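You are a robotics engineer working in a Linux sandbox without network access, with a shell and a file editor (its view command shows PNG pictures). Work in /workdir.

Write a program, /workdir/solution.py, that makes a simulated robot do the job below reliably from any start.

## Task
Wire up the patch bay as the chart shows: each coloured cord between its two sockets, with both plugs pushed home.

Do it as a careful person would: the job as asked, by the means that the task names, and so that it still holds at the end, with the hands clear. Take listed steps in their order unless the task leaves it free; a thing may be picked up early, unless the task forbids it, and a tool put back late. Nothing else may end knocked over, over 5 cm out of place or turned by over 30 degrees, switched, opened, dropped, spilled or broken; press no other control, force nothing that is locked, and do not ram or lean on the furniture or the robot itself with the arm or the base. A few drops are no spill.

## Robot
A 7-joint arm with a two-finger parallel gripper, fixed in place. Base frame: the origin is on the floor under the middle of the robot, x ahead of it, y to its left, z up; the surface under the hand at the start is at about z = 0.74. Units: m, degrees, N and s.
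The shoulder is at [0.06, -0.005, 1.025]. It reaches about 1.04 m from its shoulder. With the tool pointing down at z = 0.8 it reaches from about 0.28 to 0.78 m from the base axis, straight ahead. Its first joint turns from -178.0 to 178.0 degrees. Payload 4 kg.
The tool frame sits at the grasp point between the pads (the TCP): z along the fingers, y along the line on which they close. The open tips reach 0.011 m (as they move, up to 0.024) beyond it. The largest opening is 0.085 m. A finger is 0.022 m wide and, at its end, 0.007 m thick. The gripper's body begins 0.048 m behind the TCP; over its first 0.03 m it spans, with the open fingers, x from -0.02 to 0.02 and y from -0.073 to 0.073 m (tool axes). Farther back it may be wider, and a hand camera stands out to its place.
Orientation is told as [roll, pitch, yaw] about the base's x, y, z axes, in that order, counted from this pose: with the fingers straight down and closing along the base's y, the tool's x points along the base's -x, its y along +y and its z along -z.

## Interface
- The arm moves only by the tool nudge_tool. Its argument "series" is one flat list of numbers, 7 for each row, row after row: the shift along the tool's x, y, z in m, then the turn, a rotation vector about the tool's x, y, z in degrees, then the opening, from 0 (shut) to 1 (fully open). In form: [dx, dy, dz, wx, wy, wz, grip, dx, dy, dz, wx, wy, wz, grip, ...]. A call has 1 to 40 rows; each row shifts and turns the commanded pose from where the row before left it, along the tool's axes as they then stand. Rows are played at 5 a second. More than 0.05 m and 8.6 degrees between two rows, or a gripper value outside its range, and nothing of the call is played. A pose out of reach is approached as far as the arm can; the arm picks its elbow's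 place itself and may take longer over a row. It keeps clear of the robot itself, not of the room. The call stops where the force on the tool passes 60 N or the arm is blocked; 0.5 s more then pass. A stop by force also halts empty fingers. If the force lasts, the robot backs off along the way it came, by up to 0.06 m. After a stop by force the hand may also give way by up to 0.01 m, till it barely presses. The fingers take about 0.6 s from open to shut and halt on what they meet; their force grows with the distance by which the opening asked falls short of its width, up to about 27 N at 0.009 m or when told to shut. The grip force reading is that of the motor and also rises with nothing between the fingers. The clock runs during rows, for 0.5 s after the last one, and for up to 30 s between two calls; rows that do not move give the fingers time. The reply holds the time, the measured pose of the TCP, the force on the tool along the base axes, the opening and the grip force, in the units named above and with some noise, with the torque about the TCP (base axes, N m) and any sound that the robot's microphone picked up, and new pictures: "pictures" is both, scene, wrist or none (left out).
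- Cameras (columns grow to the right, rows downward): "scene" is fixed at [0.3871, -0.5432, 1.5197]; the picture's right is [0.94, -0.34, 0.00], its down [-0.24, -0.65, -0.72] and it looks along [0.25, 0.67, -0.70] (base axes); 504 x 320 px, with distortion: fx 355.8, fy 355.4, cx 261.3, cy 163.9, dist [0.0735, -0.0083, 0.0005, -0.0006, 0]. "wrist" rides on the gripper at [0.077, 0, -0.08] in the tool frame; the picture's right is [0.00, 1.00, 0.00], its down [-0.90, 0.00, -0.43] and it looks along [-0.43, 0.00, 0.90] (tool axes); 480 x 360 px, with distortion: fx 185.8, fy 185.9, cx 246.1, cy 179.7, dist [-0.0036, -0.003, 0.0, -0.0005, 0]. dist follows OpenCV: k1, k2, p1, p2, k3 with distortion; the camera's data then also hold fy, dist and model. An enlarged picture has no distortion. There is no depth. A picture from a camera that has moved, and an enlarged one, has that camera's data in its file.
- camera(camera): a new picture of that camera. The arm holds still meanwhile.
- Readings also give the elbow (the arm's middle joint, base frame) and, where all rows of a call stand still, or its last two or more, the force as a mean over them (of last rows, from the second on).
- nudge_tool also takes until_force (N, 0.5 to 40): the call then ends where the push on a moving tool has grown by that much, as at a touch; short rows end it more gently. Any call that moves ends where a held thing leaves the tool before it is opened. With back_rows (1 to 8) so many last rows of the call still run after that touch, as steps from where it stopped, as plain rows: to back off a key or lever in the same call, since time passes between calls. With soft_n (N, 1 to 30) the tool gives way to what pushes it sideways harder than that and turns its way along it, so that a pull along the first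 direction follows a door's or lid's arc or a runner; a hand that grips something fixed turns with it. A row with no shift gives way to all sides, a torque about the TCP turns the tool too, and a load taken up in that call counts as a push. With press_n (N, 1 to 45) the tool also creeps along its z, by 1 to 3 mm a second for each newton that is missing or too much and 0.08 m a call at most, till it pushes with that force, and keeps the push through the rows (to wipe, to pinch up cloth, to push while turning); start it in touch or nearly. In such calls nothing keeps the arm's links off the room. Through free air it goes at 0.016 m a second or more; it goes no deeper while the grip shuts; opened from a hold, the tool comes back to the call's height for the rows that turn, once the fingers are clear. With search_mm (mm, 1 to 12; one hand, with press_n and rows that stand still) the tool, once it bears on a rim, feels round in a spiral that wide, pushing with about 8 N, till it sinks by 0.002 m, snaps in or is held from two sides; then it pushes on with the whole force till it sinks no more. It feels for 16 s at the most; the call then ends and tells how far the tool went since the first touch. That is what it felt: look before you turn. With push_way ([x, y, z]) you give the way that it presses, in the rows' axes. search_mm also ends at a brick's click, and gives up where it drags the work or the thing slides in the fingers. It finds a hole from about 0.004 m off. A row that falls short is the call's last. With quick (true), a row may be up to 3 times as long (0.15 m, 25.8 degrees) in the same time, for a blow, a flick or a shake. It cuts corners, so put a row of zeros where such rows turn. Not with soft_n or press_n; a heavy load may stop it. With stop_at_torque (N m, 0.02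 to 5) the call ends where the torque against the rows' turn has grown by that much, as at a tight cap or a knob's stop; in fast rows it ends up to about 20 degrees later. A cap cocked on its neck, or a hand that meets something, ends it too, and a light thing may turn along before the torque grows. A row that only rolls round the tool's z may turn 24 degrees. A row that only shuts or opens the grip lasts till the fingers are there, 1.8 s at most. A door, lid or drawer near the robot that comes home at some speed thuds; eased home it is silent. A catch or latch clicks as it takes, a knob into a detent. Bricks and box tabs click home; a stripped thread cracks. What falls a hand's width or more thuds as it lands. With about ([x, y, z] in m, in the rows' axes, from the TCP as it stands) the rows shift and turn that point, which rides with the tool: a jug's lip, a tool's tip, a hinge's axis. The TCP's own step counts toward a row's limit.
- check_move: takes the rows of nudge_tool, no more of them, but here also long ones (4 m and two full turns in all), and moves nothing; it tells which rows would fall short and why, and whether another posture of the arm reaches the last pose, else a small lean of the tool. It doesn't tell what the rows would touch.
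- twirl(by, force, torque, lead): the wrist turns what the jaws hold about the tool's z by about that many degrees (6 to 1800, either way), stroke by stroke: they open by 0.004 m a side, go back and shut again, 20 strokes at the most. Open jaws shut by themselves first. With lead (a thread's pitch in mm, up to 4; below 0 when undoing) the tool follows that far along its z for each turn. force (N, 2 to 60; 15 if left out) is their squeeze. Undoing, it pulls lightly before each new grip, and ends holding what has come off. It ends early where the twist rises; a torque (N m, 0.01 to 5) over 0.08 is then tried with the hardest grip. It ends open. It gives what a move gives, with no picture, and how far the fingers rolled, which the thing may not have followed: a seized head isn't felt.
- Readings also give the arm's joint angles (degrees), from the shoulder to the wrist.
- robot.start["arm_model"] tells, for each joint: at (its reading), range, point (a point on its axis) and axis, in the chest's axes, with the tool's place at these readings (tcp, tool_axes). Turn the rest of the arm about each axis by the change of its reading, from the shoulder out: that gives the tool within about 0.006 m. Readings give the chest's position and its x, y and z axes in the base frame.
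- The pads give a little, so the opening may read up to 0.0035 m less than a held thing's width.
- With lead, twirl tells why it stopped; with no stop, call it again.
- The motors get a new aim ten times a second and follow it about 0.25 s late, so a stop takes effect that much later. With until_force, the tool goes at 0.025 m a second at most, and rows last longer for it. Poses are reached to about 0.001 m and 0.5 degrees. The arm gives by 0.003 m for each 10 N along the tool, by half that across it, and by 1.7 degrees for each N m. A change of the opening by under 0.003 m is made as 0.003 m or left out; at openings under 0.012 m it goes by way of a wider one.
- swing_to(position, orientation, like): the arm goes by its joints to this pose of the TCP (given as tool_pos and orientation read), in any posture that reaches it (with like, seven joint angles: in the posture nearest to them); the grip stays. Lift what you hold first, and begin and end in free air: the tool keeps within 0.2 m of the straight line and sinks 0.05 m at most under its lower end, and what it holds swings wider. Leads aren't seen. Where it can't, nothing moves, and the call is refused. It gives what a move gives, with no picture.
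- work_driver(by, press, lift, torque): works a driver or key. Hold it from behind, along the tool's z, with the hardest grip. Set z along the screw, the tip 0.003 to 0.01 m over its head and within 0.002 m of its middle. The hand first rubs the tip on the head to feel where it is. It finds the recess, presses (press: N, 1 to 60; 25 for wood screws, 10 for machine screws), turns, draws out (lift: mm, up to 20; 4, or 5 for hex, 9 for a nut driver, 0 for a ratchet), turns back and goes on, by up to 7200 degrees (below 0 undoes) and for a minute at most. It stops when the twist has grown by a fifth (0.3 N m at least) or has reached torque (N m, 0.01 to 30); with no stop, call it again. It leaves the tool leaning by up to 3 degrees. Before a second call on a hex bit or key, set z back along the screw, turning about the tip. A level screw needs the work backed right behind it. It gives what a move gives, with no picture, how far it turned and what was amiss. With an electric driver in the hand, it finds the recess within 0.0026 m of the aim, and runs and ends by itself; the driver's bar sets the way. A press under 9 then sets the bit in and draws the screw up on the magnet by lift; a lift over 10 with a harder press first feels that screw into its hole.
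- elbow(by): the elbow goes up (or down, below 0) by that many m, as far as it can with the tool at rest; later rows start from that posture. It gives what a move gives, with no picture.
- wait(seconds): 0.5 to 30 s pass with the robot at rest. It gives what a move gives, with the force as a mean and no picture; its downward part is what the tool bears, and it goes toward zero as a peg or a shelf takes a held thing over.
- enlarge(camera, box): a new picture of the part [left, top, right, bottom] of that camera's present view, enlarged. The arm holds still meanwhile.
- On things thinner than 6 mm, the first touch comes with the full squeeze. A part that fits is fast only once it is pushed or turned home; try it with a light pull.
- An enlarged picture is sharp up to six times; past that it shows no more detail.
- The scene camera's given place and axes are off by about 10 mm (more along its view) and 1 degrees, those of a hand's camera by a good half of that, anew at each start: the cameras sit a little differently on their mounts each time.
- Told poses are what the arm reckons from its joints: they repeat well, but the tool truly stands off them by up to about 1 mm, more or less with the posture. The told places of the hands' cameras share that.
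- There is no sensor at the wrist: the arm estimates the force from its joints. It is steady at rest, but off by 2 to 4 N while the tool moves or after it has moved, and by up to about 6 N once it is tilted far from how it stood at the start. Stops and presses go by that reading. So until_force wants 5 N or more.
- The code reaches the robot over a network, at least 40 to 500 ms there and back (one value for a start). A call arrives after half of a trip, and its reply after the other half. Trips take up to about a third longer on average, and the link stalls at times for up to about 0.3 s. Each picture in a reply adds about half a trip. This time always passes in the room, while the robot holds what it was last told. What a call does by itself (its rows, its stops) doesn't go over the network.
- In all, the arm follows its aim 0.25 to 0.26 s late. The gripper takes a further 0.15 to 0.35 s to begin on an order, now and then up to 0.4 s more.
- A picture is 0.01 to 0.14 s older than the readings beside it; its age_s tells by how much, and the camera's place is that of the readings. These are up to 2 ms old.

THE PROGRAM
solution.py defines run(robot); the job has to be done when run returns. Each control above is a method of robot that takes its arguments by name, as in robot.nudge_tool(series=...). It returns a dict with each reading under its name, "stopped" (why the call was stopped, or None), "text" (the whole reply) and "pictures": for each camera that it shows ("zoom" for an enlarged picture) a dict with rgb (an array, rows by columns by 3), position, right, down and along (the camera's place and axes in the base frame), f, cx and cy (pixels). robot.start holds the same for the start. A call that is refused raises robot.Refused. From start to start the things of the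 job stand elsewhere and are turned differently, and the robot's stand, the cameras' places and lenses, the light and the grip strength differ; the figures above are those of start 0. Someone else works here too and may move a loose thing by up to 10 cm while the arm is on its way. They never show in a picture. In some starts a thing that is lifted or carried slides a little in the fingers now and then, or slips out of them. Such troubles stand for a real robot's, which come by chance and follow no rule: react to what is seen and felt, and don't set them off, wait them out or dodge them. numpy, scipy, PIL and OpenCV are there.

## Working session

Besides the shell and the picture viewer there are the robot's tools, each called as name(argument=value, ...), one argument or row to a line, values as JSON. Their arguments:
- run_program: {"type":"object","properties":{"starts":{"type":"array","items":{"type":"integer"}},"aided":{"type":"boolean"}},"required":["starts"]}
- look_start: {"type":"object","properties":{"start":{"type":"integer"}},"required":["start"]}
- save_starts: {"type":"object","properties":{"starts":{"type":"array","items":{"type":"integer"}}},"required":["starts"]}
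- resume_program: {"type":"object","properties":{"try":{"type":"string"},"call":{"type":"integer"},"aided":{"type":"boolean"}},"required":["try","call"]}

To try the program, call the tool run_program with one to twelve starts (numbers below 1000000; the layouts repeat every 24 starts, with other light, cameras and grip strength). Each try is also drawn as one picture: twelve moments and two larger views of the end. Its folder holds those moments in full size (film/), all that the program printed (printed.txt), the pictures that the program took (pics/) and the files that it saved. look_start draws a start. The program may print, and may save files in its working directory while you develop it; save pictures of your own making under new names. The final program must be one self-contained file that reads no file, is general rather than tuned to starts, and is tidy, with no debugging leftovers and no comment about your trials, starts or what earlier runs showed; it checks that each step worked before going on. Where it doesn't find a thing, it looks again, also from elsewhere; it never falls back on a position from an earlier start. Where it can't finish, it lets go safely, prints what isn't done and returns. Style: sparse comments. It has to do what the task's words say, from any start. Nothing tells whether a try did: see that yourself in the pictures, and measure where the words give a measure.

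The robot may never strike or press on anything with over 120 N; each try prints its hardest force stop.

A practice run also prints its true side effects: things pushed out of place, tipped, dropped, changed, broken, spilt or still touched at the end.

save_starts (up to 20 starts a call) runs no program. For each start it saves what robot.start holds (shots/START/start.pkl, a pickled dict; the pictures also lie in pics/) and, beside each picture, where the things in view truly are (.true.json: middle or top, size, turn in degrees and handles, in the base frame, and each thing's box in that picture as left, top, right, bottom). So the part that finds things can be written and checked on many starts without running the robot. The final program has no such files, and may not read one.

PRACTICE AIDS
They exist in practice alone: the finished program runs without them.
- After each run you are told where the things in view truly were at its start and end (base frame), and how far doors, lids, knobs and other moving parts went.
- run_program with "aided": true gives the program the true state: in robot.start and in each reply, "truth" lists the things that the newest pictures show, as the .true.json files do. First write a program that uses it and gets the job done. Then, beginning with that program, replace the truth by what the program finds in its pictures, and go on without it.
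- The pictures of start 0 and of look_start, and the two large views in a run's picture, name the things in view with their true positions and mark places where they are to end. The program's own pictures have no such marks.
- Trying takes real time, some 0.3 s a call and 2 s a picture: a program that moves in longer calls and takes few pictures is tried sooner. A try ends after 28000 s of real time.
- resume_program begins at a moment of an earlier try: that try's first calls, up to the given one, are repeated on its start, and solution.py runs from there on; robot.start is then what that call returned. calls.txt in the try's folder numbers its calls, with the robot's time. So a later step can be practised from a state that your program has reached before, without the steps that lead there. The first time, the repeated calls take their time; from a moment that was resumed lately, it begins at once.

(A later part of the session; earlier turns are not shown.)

```bash
cd /workdir; cat src/a_core.py src/dev.py src/e_job.py
```

```text
"""Wire up a patch bay as its chart shows, cord by cord."""
from collections import namedtuple
from functools import partial
from itertools import islice, product

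import cv2
import numpy as np
from scipy.ndimage import map_coordinates
from scipy.optimize import least_squares, linear_sum_assignment
from scipy.spatial.transform import Rotation

EX, EY, UP = np.eye(3)
DOWN = np.diag([-1.0, 1.0, -1.0])

# Sizes of the parts, in metres.
PITCH, ROW_GAP = 0.038, 0.052
BAY_HALF = np.array([0.059, 0.160])
BAY_HEIGHT, NUT_HEIGHT = 0.045, 0.002
MAT_HEIGHT = 0.009
BARREL, SHAFT = 0.0073, 0.0032
TO_TIP, TO_COLLAR, BARREL_END, TO_CORD = 0.0495, 0.0195, 0.0135, -0.0245
PAD_END, PAD_START, PAD_HALF = 0.0237, -0.014, 0.011
FULL_OPEN = 0.0853
CAMERA_AT = np.array([0.077, 0.0, -0.08])
TABLE = 0.74
CLEAR, HIGH = TABLE + 0.24, TABLE + 0.27


class Trouble(Exception):
    pass


# ---------------------------------------------------------------- geometry

def norm(v):
    return float(np.linalg.norm(v))


def unit(v):
    v = np.asarray(v, float)
    return v / np.maximum(np.linalg.norm(v, axis=-1, keepdims=True), 1e-12)


def flat(v):
    return np.array([v[0], v[1], 0.0])


def heading(deg):
    return np.array([np.cos(np.radians(deg)), np.sin(np.radians(deg)), 0.0])


def bearing(v):
    return float(np.degrees(np.arctan2(v[1], v[0])))


def wrap(deg):
    return (deg + 180.0) % 360.0 - 180.0


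def angle(a, b):
    return float(np.degrees(np.arccos(np.clip(unit(a) @ unit(b), -1, 1))))


def exp_rot(vec):
    return cv2.Rodrigues(np.asarray(vec, float))[0]


def log_rot(R):
    return Rotation.from_matrix(R).as_rotvec()


def turn(axis, deg):
    return exp_rot(unit(axis) * np.radians(deg))


def from_rpy(rpy):
    return Rotation.from_euler('xyz', rpy, degrees=True).as_matrix() @ DOWN


def to_rpy(R):
    return Rotation.from_matrix(R @ DOWN).as_euler('xyz', degrees=True)


def floats(v):
    return [float(x) for x in v]


def blend(R0, R1, yaw, share):
    """Part of the way from one orientation to another, turning by `yaw` about the vertical."""
    return turn(UP, yaw * share) @ exp_rot(share * log_rot(turn(UP, -yaw) @ R1 @ R0.T)) @ R0


def strain(room):
    return 0.1 * max(0.0, 14 - room)


# ---------------------------------------------------------------- arm, camera and hand

Way = namedtuple('Way', 'cost swing poses end')


class Arm:
    """Model of the arm: which poses it reaches, and how it follows a path."""

    def __init__(self, start):
        model = start['arm_model']
        chest = np.array(start['chest position'])
        self.at = np.radians(model['at'])
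        self.limit = np.radians(model['range'])
        self.axes = unit(model['axis'])
        self.points = np.array(model['point']) + chest
        self.tcp = np.array(model['tcp']) + chest
        self.tool = Rotation.from_matrix(np.array(model['tool_axes']).T).as_matrix()
        tcp, self.upright, _, points = self.forward(np.zeros(7))
        self.shoulder = points[1]
        self.upper, self.fore, self.last = np.diff([*points[[1, 3, 5], 2], tcp[2]])

    def forward(self, q):
        R, t, axes, points = np.eye(3), np.zeros(3), np.empty((7, 3)), np.empty((7, 3))
        for i in range(7):
            axes[i], points[i] = R @ self.axes[i], R @ self.points[i] + t
            R = R @ exp_rot(self.axes[i] * (q[i] - self.at[i]))
            t = points[i] - R @ self.points[i]
        return R @ self.tcp + t, R @ self.tool, axes, points

    def postures(self, p, R):
        """Near solutions for n poses: joints (n, m, 7) and their room in degrees (n, m)."""
        p, R = np.reshape(p, (-1, 1, 3)), np.reshape(R, (-1, 1, 3, 3))
        swivel = np.radians(np.arange(-60, 61, 15))[None, :, None]
        span = p - self.last * R[..., 2] - self.shoulder
        d = np.linalg.norm(span, axis=-1, keepdims=True)
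        e = span / d
        side = unit(np.cross(UP, e))
        lift = np.arccos(np.clip((d * d + self.upper ** 2 - self.fore ** 2) / (2 * d * self.upper), -1, 1))
        u = e * np.cos(lift) + np.sin(lift) * (np.cos(swivel) * np.cross(e, side) + np.sin(swivel) * side)
        f = unit(span - self.upper * u)
        q1, q2 = np.arctan2(u[..., 1], u[..., 0]), np.arccos(u[..., 2])
        y2 = unit(np.cross(UP, u))
        x2 = np.cross(y2, u)
        q3 = -np.arctan2((f * y2).sum(-1), (f * x2).sum(-1) + 1e-9)
        q4 = np.arccos(np.clip((f * u).sum(-1), -1, 1))
        y4 = np.sin(q3)[..., None] * x2 + np.cos(q3)[..., None] * y2
        W = np.stack([np.cross(y4, f), y4, f], -2) @ R @ self.upright.T
        q6 = np.arccos(np.clip(W[..., 2, 2], -1, 1))
        sets = [np.stack([q1, q2, q3, q4, -np.arctan2(s * W[..., 1, 2], s * W[..., 0, 2]), s * q6,
                          -np.arctan2(s * W[..., 2, 1], -s * W[..., 2, 0])], -1) for s in (1, -1)]
        q = np.concatenate(sets, 1)
        return q, self.room(q)

    def room(self, q):
        gap = np.degrees(np.minimum(q - self.limit[:, 0], self.limit[:, 1] - q))
        gap[..., 3] = np.minimum(gap[..., 3], (np.degrees(q[..., 3]) - 12) * 0.6)
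        gap[..., 1] = np.minimum(gap[..., 1], 98 - np.abs(np.degrees(q[..., 1])))
        return gap.min(-1)

    def follow(self, q, path):
        """Joints at the end of a path of poses, and the least room on the way."""
        least = 90.0
        p0, R0 = self.forward(q)[:2]
        for p1, R1 in path:
            spin = log_rot(R1 @ R0.T)
            n = int(max(1, norm(p1 - p0) / 0.03, norm(spin) / 0.1))
            for k in [*range(1, n + 1), n]:
                q, agility = self.step(q, p0 + (p1 - p0) * k / n, exp_rot(spin * k / n) @ R0)
                least = min(least, float(self.room(q)), 100 * agility - 7)
                if least < -3:
                    return q, -90.0
            p0, R0 = p1, R1
        return q, least if norm(self.forward(q)[0] - p0) < 0.004 else -90.0

    def step(self, q, p, R):
        """The least joint motion towards a pose, and how far the posture is from a singular one."""
        here, tool, axes, points = self.forward(q)
        miss = np.r_[3 * (p - here - self.last * (R[:, 2] - tool[:, 2])), cv2.Rodrigues(R @ tool.T)[0].ravel()]
        J = np.vstack([3 * np.cross(axes, here - self.last * tool[:, 2] - points).T, axes.T])
        gains, modes = np.linalg.eigh(J @ J.T)
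        return q + J.T @ (modes @ (miss @ modes / (gains + 1e-4))), np.sqrt(max(gains[0], 0))

    def settle(self, q, p, R):
        for _ in range(4):
            q = self.step(q, p, R)[0]
        return q

    def comfortable(self, p, R):
        """The pose, shifted level until the wrist is neither too far from the shoulder nor too near."""
        span = p - self.last * R[:, 2] - self.shoulder
        out = norm(span[:2])
        least, most = np.sqrt(np.maximum(np.array([0.33, 0.69]) ** 2 - span[2] ** 2, 0))
        return p + flat(span) / out * (np.clip(out, max(least, 0.22), most) - out), R

    def ways_from(self, q, path):
        """Ways along a path whose first pose is high up, without leaving the present posture."""
        p0, R0 = self.forward(q)[:2]
        p1, R1 = path[0]
        lead = [self.comfortable(np.array([*p0[:2], HIGH]), R0)] if p0[2] < HIGH - 0.02 else []
        p0 = lead[-1][0] if lead else p0
        x, y, z, w = Rotation.from_matrix(R1 @ R0.T).as_quat()
        short = wrap(2 * np.degrees(np.arctan2(z, w)))
        for yaw in (short, short - np.copysign(360, short)):
            n = int(abs(yaw) / 40) + 2
            poses = lead + [self.comfortable(p0 + (p1 - p0) * k / n, blend(R0, R1, yaw, k / n)) for k in range(1, n)]
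            end, room = self.follow(q, poses + path) if abs(yaw) < 290 else (q, -90)
            if room > 3:
                yield Way(abs(yaw) / 300 + strain(room), None, poses + path, end)

    def fresh_ways(self, path, free_air):
        """Ways along a path that begin with a swing in free air, in postures that suit its end."""
        poses = [self.comfortable(free_air, path[0][1])] + path
        qs, rooms = self.postures(*path[-1])
        merit = np.minimum(rooms[0], 25) - 5 * np.abs(qs[0, :, 2])
        for k in np.argsort(-merit)[:5]:
            if rooms[0, k] > 3:
                end = self.settle(qs[0, k], *path[-1])
                first, room = self.follow(end, poses[::-1])
                if room > 3:
                    yield Way(1.2 + strain(room) + 0.2 * abs(end[2]) + 0.4 * (end[5] < 0), first, poses, end)


class View:
    """A picture with its camera; `mount` corrects the told place and axes."""

    def __init__(self, picture, mount=np.zeros(6)):
        self.rgb = np.ascontiguousarray(picture['rgb'])
        self.height, self.width = self.rgb.shape[:2]
        self.f = np.array([picture['f'], picture.get('fy', picture['f'])])
        self.c = np.array([picture['cx'], picture['cy']])
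        self.dist = np.array(picture.get('dist', np.zeros(5)), float)
        axes = np.column_stack([picture['right'], picture['down'], picture['along']])
        self.told = np.array(picture['position'], float), Rotation.from_matrix(axes).as_matrix()
        self.correct(mount)

    def correct(self, mount):
        self.origin = self.told[0] + self.told[1] @ mount[:3]
        self.axes = self.told[1] @ exp_rot(mount[3:])

    def depth(self, points):
        return (points - self.origin) @ self.axes[:, 2]

    def bend(self, xy):
        k1, k2, p1, p2, k3 = self.dist
        x, y = xy[..., 0], xy[..., 1]
        r2 = np.minimum(x * x + y * y, 4.0)
        gain = 1 + r2 * (k1 + r2 * (k2 + r2 * k3))
        return np.stack([x * gain + 2 * p1 * x * y + p2 * (r2 + 2 * x * x),
                         y * gain + p1 * (r2 + 2 * y * y) + 2 * p2 * x * y], -1)

    def project(self, points):
        q = (points - self.origin) @ self.axes
        xy = q[..., :2] / np.maximum(q[..., 2:], 1e-3)
        return (self.bend(xy) if self.dist.any() else xy) * self.f + self.c

    def rays(self, uv):
        seen = xy = (np.asarray(uv, float) - self.c) / self.f
        for _ in range(4):
            xy = xy + seen - self.bend(xy)
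        return unit(np.concatenate([xy, np.ones_like(xy[..., :1])], -1) @ self.axes.T)

    def on_level(self, uv, z):
        d = self.rays(uv)
        return self.origin + d * ((z - self.origin[2]) / np.minimum(d[..., 2:], -1e-3))

    def shows(self, uv, margin=0):
        return ((uv >= margin) & (uv <= [self.width - 1 - margin, self.height - 1 - margin])).all(-1)

    def sample(self, image, uv):
        at = [uv[..., 1], uv[..., 0]]
        if image.ndim == 2:
            return map_coordinates(image, at, order=1, mode='nearest')
        return np.stack([map_coordinates(image[..., k], at, order=1, mode='nearest')
                         for k in range(image.shape[2])], -1)


class Hand:
    """Moves the tool along poses given in the base frame, and takes pictures."""

    def __init__(self, robot):
        self.robot = robot
        self.arm = Arm(robot.start)
        self.mount = np.zeros(6)
        self.lens = robot.start['pictures']['wrist']
        self.opening = FULL_OPEN
        self.heard = ''
        self.take(robot.start, True)

    def take(self, reply, reset=False):
        self.p, self.R = np.array(reply['tool_pos']), from_rpy(reply['orientation'])
        self.q = np.radians(reply['joint angles'])
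        self.width, self.force = reply['gripper_width'], np.array(reply['wrist_force'])
        self.stopped = bool(reply['stopped'])
        self.heard += str(reply.get('heard', ''))
        if reset or self.stopped or not self.near(*self.aim, 0.006, 3):
            self.sync()

    def sync(self):
        """Count the next move from where the tool really is."""
        self.aim = self.p, self.R

    def near(self, p, R, shift=0.004, deg=2.5):
        return norm(self.p - p) < shift and np.degrees(norm(log_rot(self.R.T @ R))) < deg

    def play(self, rows, **options):
        grip = float(np.clip(self.opening / FULL_OPEN, 0, 1))
        series = [x for row in rows for x in (*floats(row), grip)]
        self.take(self.robot.nudge_tool(series=series, pictures='none', **options), 'press_n' in options)

    def steps(self, path, speed, spin=42.0):
        """A path from the present aim, cut into the poses of single rows."""
        poses, (p0, R0) = [], self.aim
        for p1, R1 in path:
            vec = log_rot(R0.T @ R1)
            n = int(np.ceil(max(norm(p1 - p0) * 5 / speed, np.degrees(norm(vec)) * 5 / spin) - 1e-3))
            poses += [(p0 + (p1 - p0) * k / n, R0 @ exp_rot(vec * k / n)) for k in range(1, n + 1)]
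            p0, R0 = p1, R1
        return poses

    def move(self, path, speed=0.24, rest=0, **options):
        """Follow a list of poses; tells whether the last one was reached."""
        poses = self.steps(path, speed) + path[-1:] * rest
        for i in range(0, len(poses), 40):
            part = poses[i:i + 40]
            rows = [[*(p1 - p0) @ R0, *np.degrees(log_rot(R0.T @ R1))]
                    for (p0, R0), (p1, R1) in zip([self.aim] + part, part)]
            self.aim = part[-1]
            self.play(rows, **options)
            if self.stopped or not self.near(*part[-1], 0.006, 3):
                return False
        return True

    def feel(self, path, force=7, speed=0.24):
        """Follow a list of poses slowly, and give up where something resists twice."""
        before, stuck = self.force, np.zeros(3)
        for _ in range(5):
            poses = self.steps(path, speed)
            if self.move(poses, speed, until_force=force):
                return True
            if not self.stopped or norm(self.p - stuck) < 0.008 or norm(self.force - before) > force + 3:
                break
            stuck = self.p
            passed = np.argmin([norm(p - self.p) + 0.1 * norm(log_rot(R.T @ self.R)) for p, R in poses])
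            path = poses[passed + 1:] or poses[-1:]
        return False

    def press_down(self, force, rows, **options):
        self.play([np.zeros(6)] * rows, press_n=force, push_way=floats(-self.R[2]), **options)

    def grip(self, opening):
        self.opening = opening
        self.play([np.zeros(6)])

    def swing(self, p, R, q):
        try:
            reply = self.robot.swing_to(position=floats(p), orientation=floats(to_rpy(R)),
                                        like=floats(np.degrees(q)))
        except self.robot.Refused:
            return False
        self.aim = p, R
        self.take(reply)
        return self.near(p, R)

    def swing_round(self, p, R, q):
        """Swing by way of a plain posture with the fingers down."""
        for roll in (q[6], self.q[6], 0):
            plain = np.r_[(self.q[0] + q[0]) / 4, np.radians([10, 0, 90, 0, 80]), roll]
            if self.swing(*self.arm.forward(plain)[:2], plain) and self.swing(p, R, q):
                return True
        return False

    def go(self, way, **options):
        if way.swing is not None:
            if self.p[2] < HIGH - 0.02:
                self.move([self.arm.comfortable(np.array([*self.p[:2], HIGH]), self.R)])
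            self.move([self.arm.comfortable(way.poses[0][0], self.aim[1])])
< truncated lines 373-657 >
...), 1))
        if seen.score > 0.37:
            self.held = Plug(seen.centre * [1, 0, 1], seen.axis * [1, 0, 1])
        note(hand, self.held, hand.robot.tag.split()[1])  #dev

    # ---- handling

    def withdraw(self):
        """Lift the empty hand clear; a cord that has caught on it is shed sideways."""
        hand, caught = self.hand, None
        for attempt in range(7):
            p, R = hand.aim
            path = [(p + 0.06 * UP, R)] * int(p[2] < CLEAR - 0.08) + [self.arm.comfortable(np.array([*p[:2], CLEAR]), R)]
            if p[2] > CLEAR - 0.005 or hand.feel(path):
                return hand.sync()
            dlog('HOOKED', attempt)
            snap(hand, self.bay, 'scene hooked')  #dev
            p, R = caught = caught or (hand.p - 0.015 * UP, hand.R)
            across = unit(flat(R[:, 1])) * -np.sign(R[0, 1])
            way = (across, -across, -unit(flat(R[:, 0])))[attempt % 3]
            hand.feel([caught, self.planner.sideways(p, R, turn(UP, 35 * (attempt // 3)) @ way)], 7 + attempt // 3 * 3)
        raise Trouble('a cord is caught on the hand')

    def take(self, colour, plan):
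        """Close the fingers on a plug."""
        hand, (_, p, R, opening, part, held) = self.hand, plan.grasp
        plug = held.in_room(p, R)
        self.planner.failed.append(plan.grasp)
        hand.opening = opening
        if self.planner.seated and norm(flat(p - self.bay.centre)) < 0.25 and self.bay.local(p)[0] > -0.09:
            there = hand.go(plan.way._replace(poses=plan.way.poses[:-2])) and hand.feel(plan.way.poses[-2:], 10)
        else:
            there = hand.go(plan.way, rest=1)
        if not there:
            raise Trouble('the way to the plug was blocked')
        hand.sync()
        hand.robot.tag = 'above ' + colour  #dev
        seen = Plug(plug.centre, plug.axis)
        if not self.planner.hidden(plug, hand.blind_view().origin):
            seen = fit_plug([Sight(hand.zoom(plug.centre, 0.045), self.grey, colour, plug.centre)], plug, self.bay, False)
        dlog('above', show([seen], self.bay), ((seen.centre - plug.centre) * 1000).round(1), compare([seen], hand.robot, colour))
        if seen.score < 0.3:
            raise Trouble('the plug has moved')
        p = p + seen.centre - plug.centre
        if not hand.feel([(p + 0.022 * UP, R), (p, R)], 8, 0.025) and hand.p[2] - p[2] > 0.004:
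            if plug.centre[2] > self.bay.table + MAT_HEIGHT or hand.p[2] - p[2] > 0.015 or colour in self.touched:
                raise Trouble('the fingers met something beside the plug')
            seen.centre += MAT_HEIGHT * UP
            hand.move([(p + MAT_HEIGHT * UP, R)])
        self.touched.add(colour)
        hand.grip(0)
        if not -0.0027 < hand.width - 2 * part.radius < 0.002:
            raise Trouble('the fingers closed to %.4f m' % hand.width)
        held = Plug(seen.centre, plug.axis).in_tool(hand.p, hand.R)
        self.held = Plug(held.centre * [1, 0, 1], held.axis * [1, 0, 1])
        self.least_width = 1.5 * part.radius - 0.001

    def carry(self, colour, path, careful):
        hand = self.hand
        done = hand.feel(path, 10) if careful else hand.move(path, speed=0.17)
        self.hints[colour] = np.array([*self.held.in_room(hand.p, hand.R).centre[:2], self.bay.table + BARREL])
        if hand.width < self.least_width:
            self.held = None
            raise Trouble('the plug slipped out of the fingers')
        if not done:
            raise Trouble('the way was blocked')

    def route(self, sequels):
        path = self.planner.onward(self.hand.q, sequels(self.held, *self.hand.aim))[1]
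        if path is None:
            raise Trouble('the arm cannot go on from this grasp')
        return path

    def let_go(self, opening):
        self.hand.grip(opening)
        self.held = None

    def lay(self, colour, sequels, careful):
        path = self.route(sequels)
        self.carry(colour, path[:-5], careful)
        self.carry(colour, path[-5:-1], False)
        self.hand.move(path[-1:], speed=0.025, until_force=7)
        self.let_go(0.028)
        self.withdraw()

    def aim_at(self, place, closing):
        """The hand's pose that has the plug home in a socket, as it now sits in the fingers."""
        self.measure()
        self.hand.sync()
        home, R = holding(self.held, self.planner.plug_in(place).centre, upright(self.held, closing))
        if self.planner.room_over(home, R, self.planner.obstacles(without=place)) < -0.002:
            raise Trouble('the plug sits badly in the fingers')
        return home, R

    def insert(self, colour, place, sequels, careful):
        hand = self.hand
        hand.robot.tag = 'held ' + colour  #dev
        self.measure()
        path = self.route(sequels)
        top, closing = path[-3][0][2], bearing(path[-1][1][:, 1])
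        self.carry(colour, path[:-2], careful)
        for _ in range(3):
            self.track_bay(0.003)
            hand.robot.tag = 'high ' + colour  #dev
            home, R = self.aim_at(place, closing)
            dlog('lean', round(bearing(-R[:, 2])), round(angle(R[:, 2], -UP)))
            self.carry(colour, [(np.array([*home[:2], top]), R), (home + HOVER * UP, R)], True)
            hand.robot.tag = 'hover ' + colour  #dev
            home, R = self.aim_at(place, closing)
            snap(hand, self.bay, 'scene hover')  #dev
            hand.robot.tag = 'pushed ' + colour  #dev
            if self.enter(home, R) and self.seat(colour, place, closing):
                return
            dlog('MISSED')
            self.carry(colour, [(np.array([*hand.p[:2], top]), R)], True)
        raise Trouble('the plug did not enter its socket')

    def enter(self, home, R):
        """Bring the plug's tip into the socket, feeling round for it if it lands on the rim."""
        hand = self.hand
        hand.heard = ''
        hand.move([(home + HOVER * UP, R)])
        for force in (7, 12):
            if hand.p[2] - home[2] > 0.034:
                hand.move([(home + 0.014 * UP, R)], speed=0.02, until_force=force)
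        dlog('touch', ((hand.p - home) * 1000).round(1))
        if hand.p[2] - home[2] < ENTERED:
            return True
        touch = hand.p
        hand.press_down(20, 20, search_mm=5)
        dlog('searched', ((hand.p - home) * 1000).round(1), hand.stopped, hand.heard)
        if 'snap' in hand.heard or hand.p[2] - home[2] < ENTERED and norm(flat(hand.p - touch)) < 0.006:
            return True
        hand.press_down(3, 5)
        return False

    def push(self):
        """Press down ever harder till the plug snaps in, then ease off."""
        hand = self.hand
        for force in (25, 35, 45):
            if 'snap' not in hand.heard:
                hand.press_down(force, 9)
        hand.press_down(5, 6)
        return 'snap' in hand.heard

    def seat(self, colour, place, closing):
        """Push the held plug home and leave it; False if it turns out to be outside the socket."""
        hand, planner = self.hand, self.planner
        snapped = self.push()
        dlog('pushed', ((self.held.in_room(hand.p, hand.R).centre - planner.plug_in(place).centre) * 1000).round(1), hand.heard)
        if not snapped:
            self.measure()
            if self.held.in_room(hand.p, hand.R).centre[2] - planner.plug_in(place).centre[2] > ENTERED:
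                return False
        self.let_go(RELEASE)
        planner.seated[place] = colour
        if not snapped:
            self.unsure.add(place)
            for p, R in planner.shoulders(place, [closing]):
                if self.arm.follow(hand.q, [(p + 0.026 * UP, R), (p, R)])[1] > 2:
                    self.press_shoulder(place, p, R)
                    break
        self.back_off()
        return True

    def press_shoulder(self, place, p, R):
        """Push a plug that stands in its socket home, the fingertips closed behind its barrel."""
        hand = self.hand
        hand.heard = ''
        if not hand.feel([(p + 0.026 * UP, R)], 10):
            return
        hand.grip(0.009)
        hand.move([(p - 0.004 * UP, R)], speed=0.02, until_force=7)
        dlog('SHOULDER touch', ((hand.p - p) * 1000).round(1), hand.width, hand.stopped)
        snap(hand, self.bay, 'scene shoulder')  #dev
        if hand.stopped and (self.push() or abs(hand.p[2] - p[2]) < 0.003 and hand.width < 0.012):
            self.unsure.discard(place)
        dlog('SHOULDER pushed', ((hand.p - p) * 1000).round(1), hand.width, hand.heard)
        hand.grip(RELEASE)

    def back_off(self):
        hand = self.hand
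        hand.feel([(hand.p - 0.045 * hand.R[:, 2], hand.R)])
        self.withdraw()

    def press_again(self, place):
        """Come down on a plug that stands proud, the fingers on either side of its cord."""
        hand, planner = self.hand, self.planner
        twins = [other for other, colour in planner.seated.items() if colour == planner.seated[place] and other != place]
        cord = bearing(self.bay.socket(twins[0]) - self.bay.socket(place)) if twins else 180
        for p, R in planner.shoulders(place, [cord + way for way in (90, -90, 65, -65, 115, -115)]):
            for way in planner.ways([self.arm.comfortable(np.array([*p[:2], HIGH]), R), (p, R)])[:1]:
                hand.opening = RELEASE
                if hand.go(way._replace(poses=way.poses[:-1])):
                    self.press_shoulder(place, p, R)
                return self.back_off()

    def recover(self, colour, put_down):
        """After trouble: lay down what is held, and get the hand clear."""
        hand = self.hand
        if self.held and hand.width > self.least_width:
            try:
                hand.feel([(hand.p + 0.02 * UP, hand.R)])
                return self.lay(colour, put_down, True)
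            except Trouble:
                hand.feel([(np.array([*hand.p[:2], self.bay.table + 0.02]), hand.R)])
        self.let_go(0.028)
        self.withdraw()

    # ---- the cords

    def plan(self, plugs, tilts, sequels, parts=(BY_BARREL,)):
        grasps = [grasp for plug, part in product(plugs, parts)
                  for grasp in self.planner.grasps(plug, [other for other in plugs if other is not plug], tilts, part)]
        plan = self.planner.choose(grasps, sequels)
        dlog('plan', len(grasps), plan and (round(float(plan.cost), 2), round(float(plan.grasp.cost), 2), plan.grasp.held.centre.round(4).tolist(), plan.grasp.held.axis.round(2).tolist(), plan.way.swing is not None))
        return plan

    def pick(self, colour, plan):
        self.take(colour, plan)
        p, R = self.hand.aim
        self.carry(colour, [(p + 0.04 * UP, R)], True)
        self.planner.failed.pop()

    def wire(self, colour, places):
        """Lay a cord out in front of the bay, then plug in one end after the other."""
        planner, laid, troubles = self.planner, False, 0
        side = 1 if places[1][1] < places[0][1] else -1
        for _ in range(16):
            todo = [place for place in places if place not in planner.seated]
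            if not todo or troubles > 5:
                return
            place, twin = todo[0], next((other for other in places if other not in todo), None)
            column = self.bay.local(self.bay.socket(place))[1]
            to_socket = partial(planner.to_socket, place, twin, side)
            put_down = partial(planner.beside, twin, side) if twin else partial(planner.to_lane, place, side)
            dlog('==', colour, place, 'twin', twin, 'laid', laid)
            state(self)  #dev
            try:
                fresh = colour not in self.touched
                plugs = self.locate(colour, 90 * side if twin else -90 * side, not (fresh or laid))
                if not fresh:
                    self.track_bay(0.006)
                plan = self.plan(plugs[:1], STEEP, to_socket) if twin or laid else None
                if plan and (laid or plan.cost < 5):
                    laid = False
                    self.pick(colour, plan)
                    self.insert(colour, place, to_socket, bool(twin))
                    self.hints[colour] = planner.lane(column + side * SECOND_END, BARREL)
                    snap(self.hand, self.bay, 'scene in')  #dev
                    continue
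                laid = False
                plugs = plugs[:1] if twin else plugs
                plan = self.plan(plugs, ANY_TILT, put_down)
                if plan is None or troubles > 1:
                    plan = self.plan(plugs, ANY_TILT, put_down, (BY_BARREL, *IN_A_CORNER))
                if plan is None:
                    raise Trouble('there is no clear grasp')
                self.pick(colour, plan)
                self.lay(colour, put_down, not fresh)
                laid = True
                if not twin:
                    self.hints[colour] = planner.lane(column - side * FIRST_END, BARREL)
                snap(self.hand, self.bay, 'scene laid')  #dev
            except Trouble as trouble:
                dlog('TROUBLE', trouble)
                print(colour, trouble)  #dev
                snap(self.hand, self.bay, 'scene trouble')  #dev
                troubles += 1
                self.recover(colour, put_down)

    def is_loose(self, colour):
        try:
            return bool(self.locate(colour, 90, True))
        except Trouble:
            return False

    def review(self):
        """Check the wired plugs; those that have come out are forgotten, proud ones pushed again."""
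        seated = self.planner.seated
        for place, (score, proud) in self.inspect(list(seated), 0.125, (-40, 0, 35)).items() if seated else []:
            if score < 0.3 or proud > 0.005:
                score, proud = self.inspect([place], 0.05, (15, -20, -55, -85))[place]
            if score < 0.3 and self.is_loose(seated[place]):
                dlog('GONE', place)
                del seated[place]
                self.unsure.discard(place)
            elif score > 0.45 and proud > 0.005 or place in self.unsure:
                dlog('PROUD', place)
                self.unsure.add(place)
                self.press_again(place)

    def undone(self):
        return [colour for colour, places in list(self.chart.items())[:NCORDS]
                if any(place not in self.planner.seated or place in self.unsure for place in places)]

    def run(self):
        self.find_bay()
        self.chart = self.read_chart()
        self.survey()
        for _ in range(3):
            for colour in self.undone():
                self.wire(colour, self.chart[colour])
            self.review()
            if not self.undone():
                break
        snap(self.hand, self.bay, 'scene end')  #dev


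def run(robot):
    robot = Spy(robot)  #dev
    job = Job(robot)
    try:
        job.run()
    except Trouble as trouble:
        print('Stopped:', trouble)
    undone = job.undone() if job.chart else ['all cords']
    print('Not done: ' + ', '.join(undone) if undone else 'All cords are wired.')
```

```bash
cd /workdir; sed -n 368,410p src/a_core.py; cat src/dev.py; sed -n 1,190p src/e_job.py
```

```text
    def go(self, way, **options):
        if way.swing is not None:
            if self.p[2] < HIGH - 0.02:
                self.move([self.arm.comfortable(np.array([*self.p[:2], HIGH]), self.R)])
            self.move([self.arm.comfortable(way.poses[0][0], self.aim[1])])
            if not self.swing(*way.poses[0], way.swing) and not self.swing_round(*way.poses[0], way.swing):
                return False
        return self.move(way.poses, **options)

    def view(self):
        return View(self.robot.camera(camera='wrist')['pictures']['wrist'], self.mount)

    def blind_view(self, p=None, R=None):
        """The hand camera at a pose of the tool, without a picture."""
        p, R = (self.p, self.R) if p is None else (p, R)
        start = self.robot.start
        p0, R0 = np.array(start['tool_pos']), from_rpy(start['orientation'])
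        M = R @ R0.T
        moved = {key: M @ self.lens[key] for key in ('right', 'down', 'along')}
        return View({**self.lens, **moved, 'position': p + M @ (self.lens['position'] - p0)}, self.mount)

    def zoom(self, point, half):
        """An enlarged picture that shows `half` metres above and below a point."""
        eye = self.blind_view()
        size = np.array([eye.width, eye.height])
        h = np.clip(half * eye.f[0] / max(eye.depth(point), 0.05), eye.height / 12, eye.height / 2)
        reach = size * h / eye.height
        centre = np.clip(eye.project(point), reach, size - reach)
        box = [int(round(x)) for x in (*(centre - reach), *(centre + reach))]
        return View(self.robot.enlarge(camera='wrist', box=box)['pictures']['zoom'], self.mount)


def eye_pose(target, distance, R, off=0.0):
    """The TCP's place that puts `target` before the hand camera, `off` degrees above its axis."""
    tilt = np.radians(25.4 - off)
    return target - R @ (CAMERA_AT + distance * np.array([-np.sin(tilt), 0.0, np.cos(tilt)]))


import pickle, time
LOG=open('log.txt','a') if __name__!='offline' else None
def dlog(*a):
    if LOG is None: return
    print(*a,file=LOG,flush=True)
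def context(s):
    j=s.__dict__.get('job')
    if j is not None and hasattr(j,'grey'): return dict(mount=j.hand.mount,bay=(j.bay.centre,j.bay.yaw),grey=j.grey,seated=dict(j.planner.seated),chart=j.planner.chart,hints=dict(j.hints))
class Spy:
    def __init__(s, robot):
        s._r=robot; s.start=robot.start; s.Refused=robot.Refused; s.n=0; s.log=[]; s.t0=time.time(); s.last=robot.start; s.tag=''
    def __getattr__(s, name):
        if name in('job','reply'): raise AttributeError(name)
        fn=getattr(s._r,name)
        def call(**kw):
            t=time.time()
            try: r=fn(**kw)
            except s.Refused as e:
                dlog('   REFUSED',name,e); raise
            s.n+=1
            if 'tool_pos' in r and name not in('camera','enlarge'):
                s.last=r
                extra=[l for l in r['text'].split('\n') if l.split(':')[0] not in ('clock','tool_pos','orientation','wrist_force','moment','gripper_width','finger_force','joint angles','elbow','chest position','chest axes','mean force') and not l.startswith('joints allow')]
                dlog('  #%d %s t=%.0f p=%s o=%s F=%s w=%.4f q=%s real %.0f/%.0f %s'%(s.n,name[:2],r['clock'],np.round(np.array(r['tool_pos'])*1000).astype(int).tolist(),np.round(r['orientation']).astype(int).tolist(),np.round(r['wrist_force']).astype(int).tolist(),r['gripper_width'],np.round(r['joint angles']).astype(int).tolist(),time.time()-t,time.time()-s.t0,' | '.join(extra).replace('the force on the tool changed by as much as was asked; the commanded pose now lies on the row\'s line, as far along as the tool got','TOUCH').replace('; the commanded pose is now the measured one','')[:260]))
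            if r.get('pictures'):
                pickle.dump(dict(n=s.n,tag=s.tag,kw=kw,pictures=r['pictures'],truth=r.get('truth'),ctx=context(s),state={k:v for k,v in s.last.items() if k not in('pictures','truth','arm_model')}),open('c%04d.pkl'%s.n,'wb'))
                dlog('  #%d %s picture %s'%(s.n,name,s.tag))
            s.reply=r
            return r
        return call
def scene_zoom(robot,P,half):
    v=View(robot.start['pictures']['scene']); u=v.project(np.array(P,float)); h=half*v.f[0]/v.depth(np.array(P,float))
    box=[max(0,u[0]-h*1.575),max(0,u[1]-h),min(504,u[0]+h*1.575),min(320,u[1]+h)]
    return robot.enlarge(camera='scene',box=[int(b) for b in box])

def true_plugs(truth,colour,like):
    out=[]
    for t in truth or []:
        if t['name']==colour+' jack plug':
            c=np.array(t['centre']); s,co=np.sin(np.radians(t['tilt'])),np.cos(np.radians(t['tilt']))
            ax=max((a*s*heading(t['yaw']+90)+b*co*UP for a in (1,-1) for b in (1,-1)),key=lambda v:v@like.axis)
            out.append(Plug(c-0.0135*ax,ax))
    return min(out,key=lambda q:norm(q.centre-like.centre)) if out else None
def show(plugs,bay):
    return ' '.join('%.2f%s%d/%d'%(p.score,(bay.local(p.centre)*1000+[0,0,45]).round().astype(int).tolist(),bearing(p.axis),np.degrees(np.arcsin(p.axis[2]))) for p in plugs)
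def compare(plugs,robot,colour):
    out=''
    for p in plugs:
        t=true_plugs(robot.reply.get('truth'),colour,p)
        if t: out+=' err %s %.0f (true slope %.0f)'%(((p.centre-t.centre)*1000).round(1).tolist(),angle(p.axis,t.axis),np.degrees(np.arcsin(t.axis[2])))
    return out
def note(hand,held,colour):
    robot=hand.robot; w=held.in_room(hand.p,hand.R); t=true_plugs(robot.reply.get('truth'),colour,w)
    f='c%04d.pkl'%robot.n; d=pickle.load(open(f,'rb')); d['held']=(held.centre,held.axis); pickle.dump(d,open(f,'wb'))
    if t:
        h=t.in_tool(hand.p,hand.R)
        dlog('  in hand: believed',(held.centre*1000).round(1),round(np.degrees(np.arctan2(held.axis[2],held.axis[0]))),'true',(h.centre*1000).round(1),round(np.degrees(np.arctan2(h.axis[2],h.axis[0]))),'tip err',((w.at(TO_TIP)-t.at(TO_TIP))*1000).round(1),'z',t.at(0.0135)[2].round(3))
def snap(hand,bay,tag):
    hand.robot.tag=tag; scene_zoom(hand.robot,bay.at(-0.06,0.0,0.05),0.2)
def state(j):
    dlog('STATE',j.hand.robot.n,repr(dict(mount=j.hand.mount.round(5).tolist(),bay=(j.bay.centre.round(5).tolist(),round(j.bay.yaw,3)),grey=j.grey.tolist(),seated=j.planner.seated,chart=[np.round(c,4).tolist() for c in j.planner.chart],hints={k:np.round(v,3).tolist() for k,v in j.hints.items()},touched=sorted(j.touched))))
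NCORDS=8

# ---------------------------------------------------------------- the job

STEEP = {60: 0.0, 53: 0.4, 46: 0.9}
ANY_TILT = {0: 0.0, 20: 0.2, -20: 0.2, 40: 0.4, -40: 0.4, 55: 0.6, -55: 0.6}
SURE, ENTERED = 0.55, 0.0235


class Job:
    def __init__(self, robot):
        self.hand = Hand(robot)
        self.arm = self.hand.arm
        self.hints, self.touched, self.unsure, self.held = {}, set(), set(), None
        self.chart, self.least_width = None, 0.0
        robot.job = self  #dev

    # ---- looking

    def place_hand(self, p, R):
        """Bring the empty hand to a pose high enough to be free."""
        free = np.array([0.42, np.clip(p[1], -0.1, 0.3), HIGH + 0.06])
        ways = list(self.arm.ways_from(self.hand.q, [(p, R)])) or list(self.arm.fresh_ways([(p, R)], free))
        return bool(ways) and self.hand.go(min(ways, key=lambda way: way.cost), rest=1)

    def find_bay(self):
        hand, level = self.hand, TABLE + BAY_HEIGHT
        hand.robot.tag = 'over'  #dev
        for x, y in ((0.52, 0.13), (0.5, -0.02), (0.48, 0.28), (0.42, 0.1), (0.5, -0.2)):
            pose = np.array([x, y, level + 0.295]), from_rpy([0, 0, -20])
            if abs(hand.q[2]) > 0.7 or self.arm.room(hand.q) < 15:
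                hand.swing(*pose, np.radians([0, 26, -27, 70, 11, 87, 135]))
            self.place_hand(*pose)
            for view in (hand.view(), hand.zoom(np.array([x + 0.08, y, level]), 0.2)):
                discs = bright_discs(view, level)
                bay = match_grid(view.on_level(discs, level), 11) if len(discs) else None
                if bay and self.measure_bay(bay):
                    return
        raise Trouble('the patch bay was not found')

    def measure_bay(self, bay):
        hand, views = self.hand, []
        hand.robot.tag = 'cal'  #dev
        for rpy, distance in (([0, 0, -15], 0.21), ([0, 5, -60], 0.23), ([-15, -8, -95], 0.24), ([18, -5, -50], 0.22),
                              ([-18, -10, -15], 0.2), ([0, -25, -20], 0.19)):
            R = from_rpy(rpy)
            hand.move([self.arm.comfortable(eye_pose(bay.centre, distance, R, 10), R)], rest=1)
            views.append(hand.view())
        for yaw, distance in ((-90, 0.4), (0, 0.42), (90, 0.38), (90, 0.23)):
            R = from_rpy([0, -5, yaw])
            self.place_hand(*self.arm.comfortable(eye_pose(bay.centre, distance, R, 10), R))
            views.append(hand.zoom(bay.centre, 0.19))
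        mount, bay, good, miss = calibrate(views, bay)
        dlog('CAL', mount.round(4), bay.centre.round(4), round(bay.yaw, 2), good, round(miss, 2))
        if good < 6 or miss > 0.5:
            return False
        hand.mount, self.bay, self.planner, self.panel = mount, bay, Planner(hand, bay), Panel(views[:6], bay)
        table = np.array([bay.at(x, y, -BAY_HEIGHT) for x in np.arange(-0.2, -0.09, 0.01) for y in np.arange(-0.15, 0.15, 0.01)])
        pixels = [view.sample(view.rgb.astype(float), uv[view.shows(uv)]) for view in views[:2] for uv in [view.project(table)]]
        self.grey = np.median(np.concatenate(pixels), 0)
        return True

    def track_bay(self, slack):
        """Check in a new picture that the bay has stayed in its place; tells whether it was seen."""
        self.hand.robot.tag = 'bay'  #dev
        score, bay = self.panel.find(self.hand.view(), self.bay)
        moved = np.linalg.norm(bay.discs() - self.bay.discs(), axis=1).max()
        dlog('bay', round(score, 2), (self.bay.local(bay.centre) * 1000).round(1)[:2], round(bay.yaw - self.bay.yaw, 1))
        if score > 0.35 and moved > slack:
            dlog('BAY MOVED')
            self.bay = self.planner.bay = bay
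        return score > 0.35

    def read_chart(self):
        """Read the chart until two pictures agree; they also tell where it stands."""
        hand, readings = self.hand, []
        hand.robot.tag = 'chart'  #dev
        target = self.bay.at(0.32, 0, 0.12)
        for y, pitch in ((0.05, -58), (-0.08, -58), (0.12, -64), (-0.02, -52), (-0.15, -62), (0.18, -56), (0.0, -66)):
            R = from_rpy([0, pitch, -12])
            self.place_hand(self.bay.at(-0.02, y, 0.25), R)
            view = hand.zoom(target, 0.22)
            dots = chart_dots(view, self.grey, target)
            reading = read_dots(view, dots)
            dlog('chart', reading and reading[0])
            if reading is None or len(set(reading[0][:8])) < 8:
                continue
            names, rays = reading
            for other, origin, other_rays in readings:
                if other == names:
                    points = np.array([crossing(view.origin, u, origin, v)[0] for u, v in zip(rays, other_rays)])
                    along, up = unit(points[0] + points[8] - points[7] - points[15]), points[8:].mean(0) - points[:8].mean(0)
                    normal = unit(np.cross(up, along))
                    self.planner.chart = points.mean(0), np.column_stack([-along, np.cross(along, normal), normal])
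                    dlog('chart at', self.bay.local(points.mean(0)).round(3), self.planner.chart[1].round(2).tolist())
                    return {name: ((0, names.index(name)), (1, column)) for column, name in enumerate(names[8:])}
            readings.append((names, view.origin, rays))
        raise Trouble('the chart could not be read')

    def stand_over(self, target, facing):
        """Go to the first of two places to look from; returns the second."""
        options = [(cost + way.cost, way) for cost, poses in self.planner.stations(target, facing)[:5]
                   for way in self.planner.ways(poses)[:1]]
        if not options:
            return None
        way = min(options, key=lambda option: option[0])[1]
        self.hand.go(way._replace(poses=way.poses[:-1]), rest=1)
        return way.poses[-1]

    def plugs_in(self, views, colour, near):
        seated = [self.planner.plug_in(place).centre for place, own in self.planner.seated.items() if own == colour]
        eye = views[0].origin

        def allowed(point):
            x, y, z = self.bay.local(point)
            return -0.36 < x < 0.33 and abs(y) < 0.6 and (z < -0.01 or abs(x) < 0.18 and abs(y) < 0.28) and \
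                all(norm(np.cross(other - eye, unit(point - eye))) > 0.016 for other in seated)

        return find_plugs([Sight(view, self.grey, colour, near) for view in views], self.bay, allowed)

    def survey(self):
        self.hand.robot.tag = 'survey'  #dev
        best = {}
        for side in (-1, 1):
            target = self.bay.at(0.06, side * 0.27, -0.03)
            self.stand_over(target, 225)
            view = self.hand.zoom(target, 0.17)
            for colour in COLOURS:
                found = [plug for plug in self.plugs_in([view], colour, target) if not self.bay.covers(plug.centre)]
                score = sum(plug.score for plug in found[:2])
                if score > best.get(colour, 0):
                    best[colour], self.hints[colour] = score, np.mean([plug.centre for plug in found[:2]], 0)
        dlog('hints', {c: (self.bay.local(h).round(3).tolist(), round(best[c], 2)) for c, h in self.hints.items()})

    def examine(self, colour, target, facing, wide):
        """Loose plugs of a colour near a target, from two pictures; a wide look first finds them."""
        hand = self.hand
        second = self.stand_over(target, facing)
        if second is None:
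            return []
        if wide:
            hand.robot.tag = 'wide ' + colour  #dev
            found = self.plugs_in([hand.zoom(target, 0.22)], colour, target)
            dlog('wide', show(found[:3], self.bay))
            if not found or found[0].score < 0.35:
                return []
            if norm(flat(found[0].centre - target)) > 0.13:
                return self.examine(colour, found[0].centre, facing, False)
            target = found[0].centre
        hand.robot.tag = 'pair ' + colour  #dev
        first = hand.zoom(target, 0.085)
        hand.move([second], rest=1)
        found = self.plugs_in([first, hand.zoom(target, 0.085)], colour, target)
        dlog('pair', show(found[:3], self.bay), compare(found[:1], hand.robot, colour))
        return [plug for plug in found[:2] if plug.score > SURE]

    def locate(self, colour, facing, wide):
        spots = [self.bay.at(x, y, -0.035) for x, y in
                 ((-0.16, 0), (-0.16, -0.28), (-0.16, 0.28), (0.05, 0.28), (0.05, -0.28), (0, 0), (0.15, 0))]
        hint = self.hints.get(colour, spots[0])
        looks = [(hint, facing, wide), (hint, facing + 70, True)]
        looks += [(spot, facing, True) for spot in sorted(spots, key=lambda spot: norm(spot - hint))]
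        for target, way, wide in looks:
            found = self.examine(colour, target, way, wide)
            if found:
                self.hints[colour] = found[0].centre
                return found
        raise Trouble('no loose %s plug was found' % colour)

    def inspect(self, places, half, yaws):
        """Look at wired sockets from several sides: how well each plug shows, and how proud it stands."""
        planner, views = self.planner, []
        for yaw in yaws:
            target = np.mean([planner.plug_in(place).centre for place in places], 0)
            R = from_rpy([0, -18, self.bay.yaw + yaw])
            self.place_hand(*self.arm.comfortable(eye_pose(target, 0.38, R, 14), R))
            self.track_bay(0.004)
            self.hand.robot.tag = 'final'  #dev
            views.append(self.hand.zoom(target, half))
        sights = {colour: [Sight(view, self.grey, colour, target) for view in views]
                  for colour in {planner.seated[place] for place in places}}
        seen = {place: standing(sights[planner.seated[place]], planner.plug_in(place)) for place in places}
        dlog('FINAL', {place: (round(a, 2), round(b * 1000, 1)) for place, (a, b) in seen.items()})
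        return seen

    def measure(self):
        """See how the plug sits between the pads; an unclear picture changes nothing."""
        hand = self.hand
        guess = self.held.in_room(hand.p, hand.R)
        seen = fit_held(hand.zoom(guess.at(0.012), 0.045), guess, hand.R[:, 1]).in_tool(hand.p, hand.R)
        dlog('measured %.2f' % seen.score, (seen.centre * 1000).round(1), round(np.degrees(np.arctan2(seen.axis[2], seen.axis[0])), 1))
```

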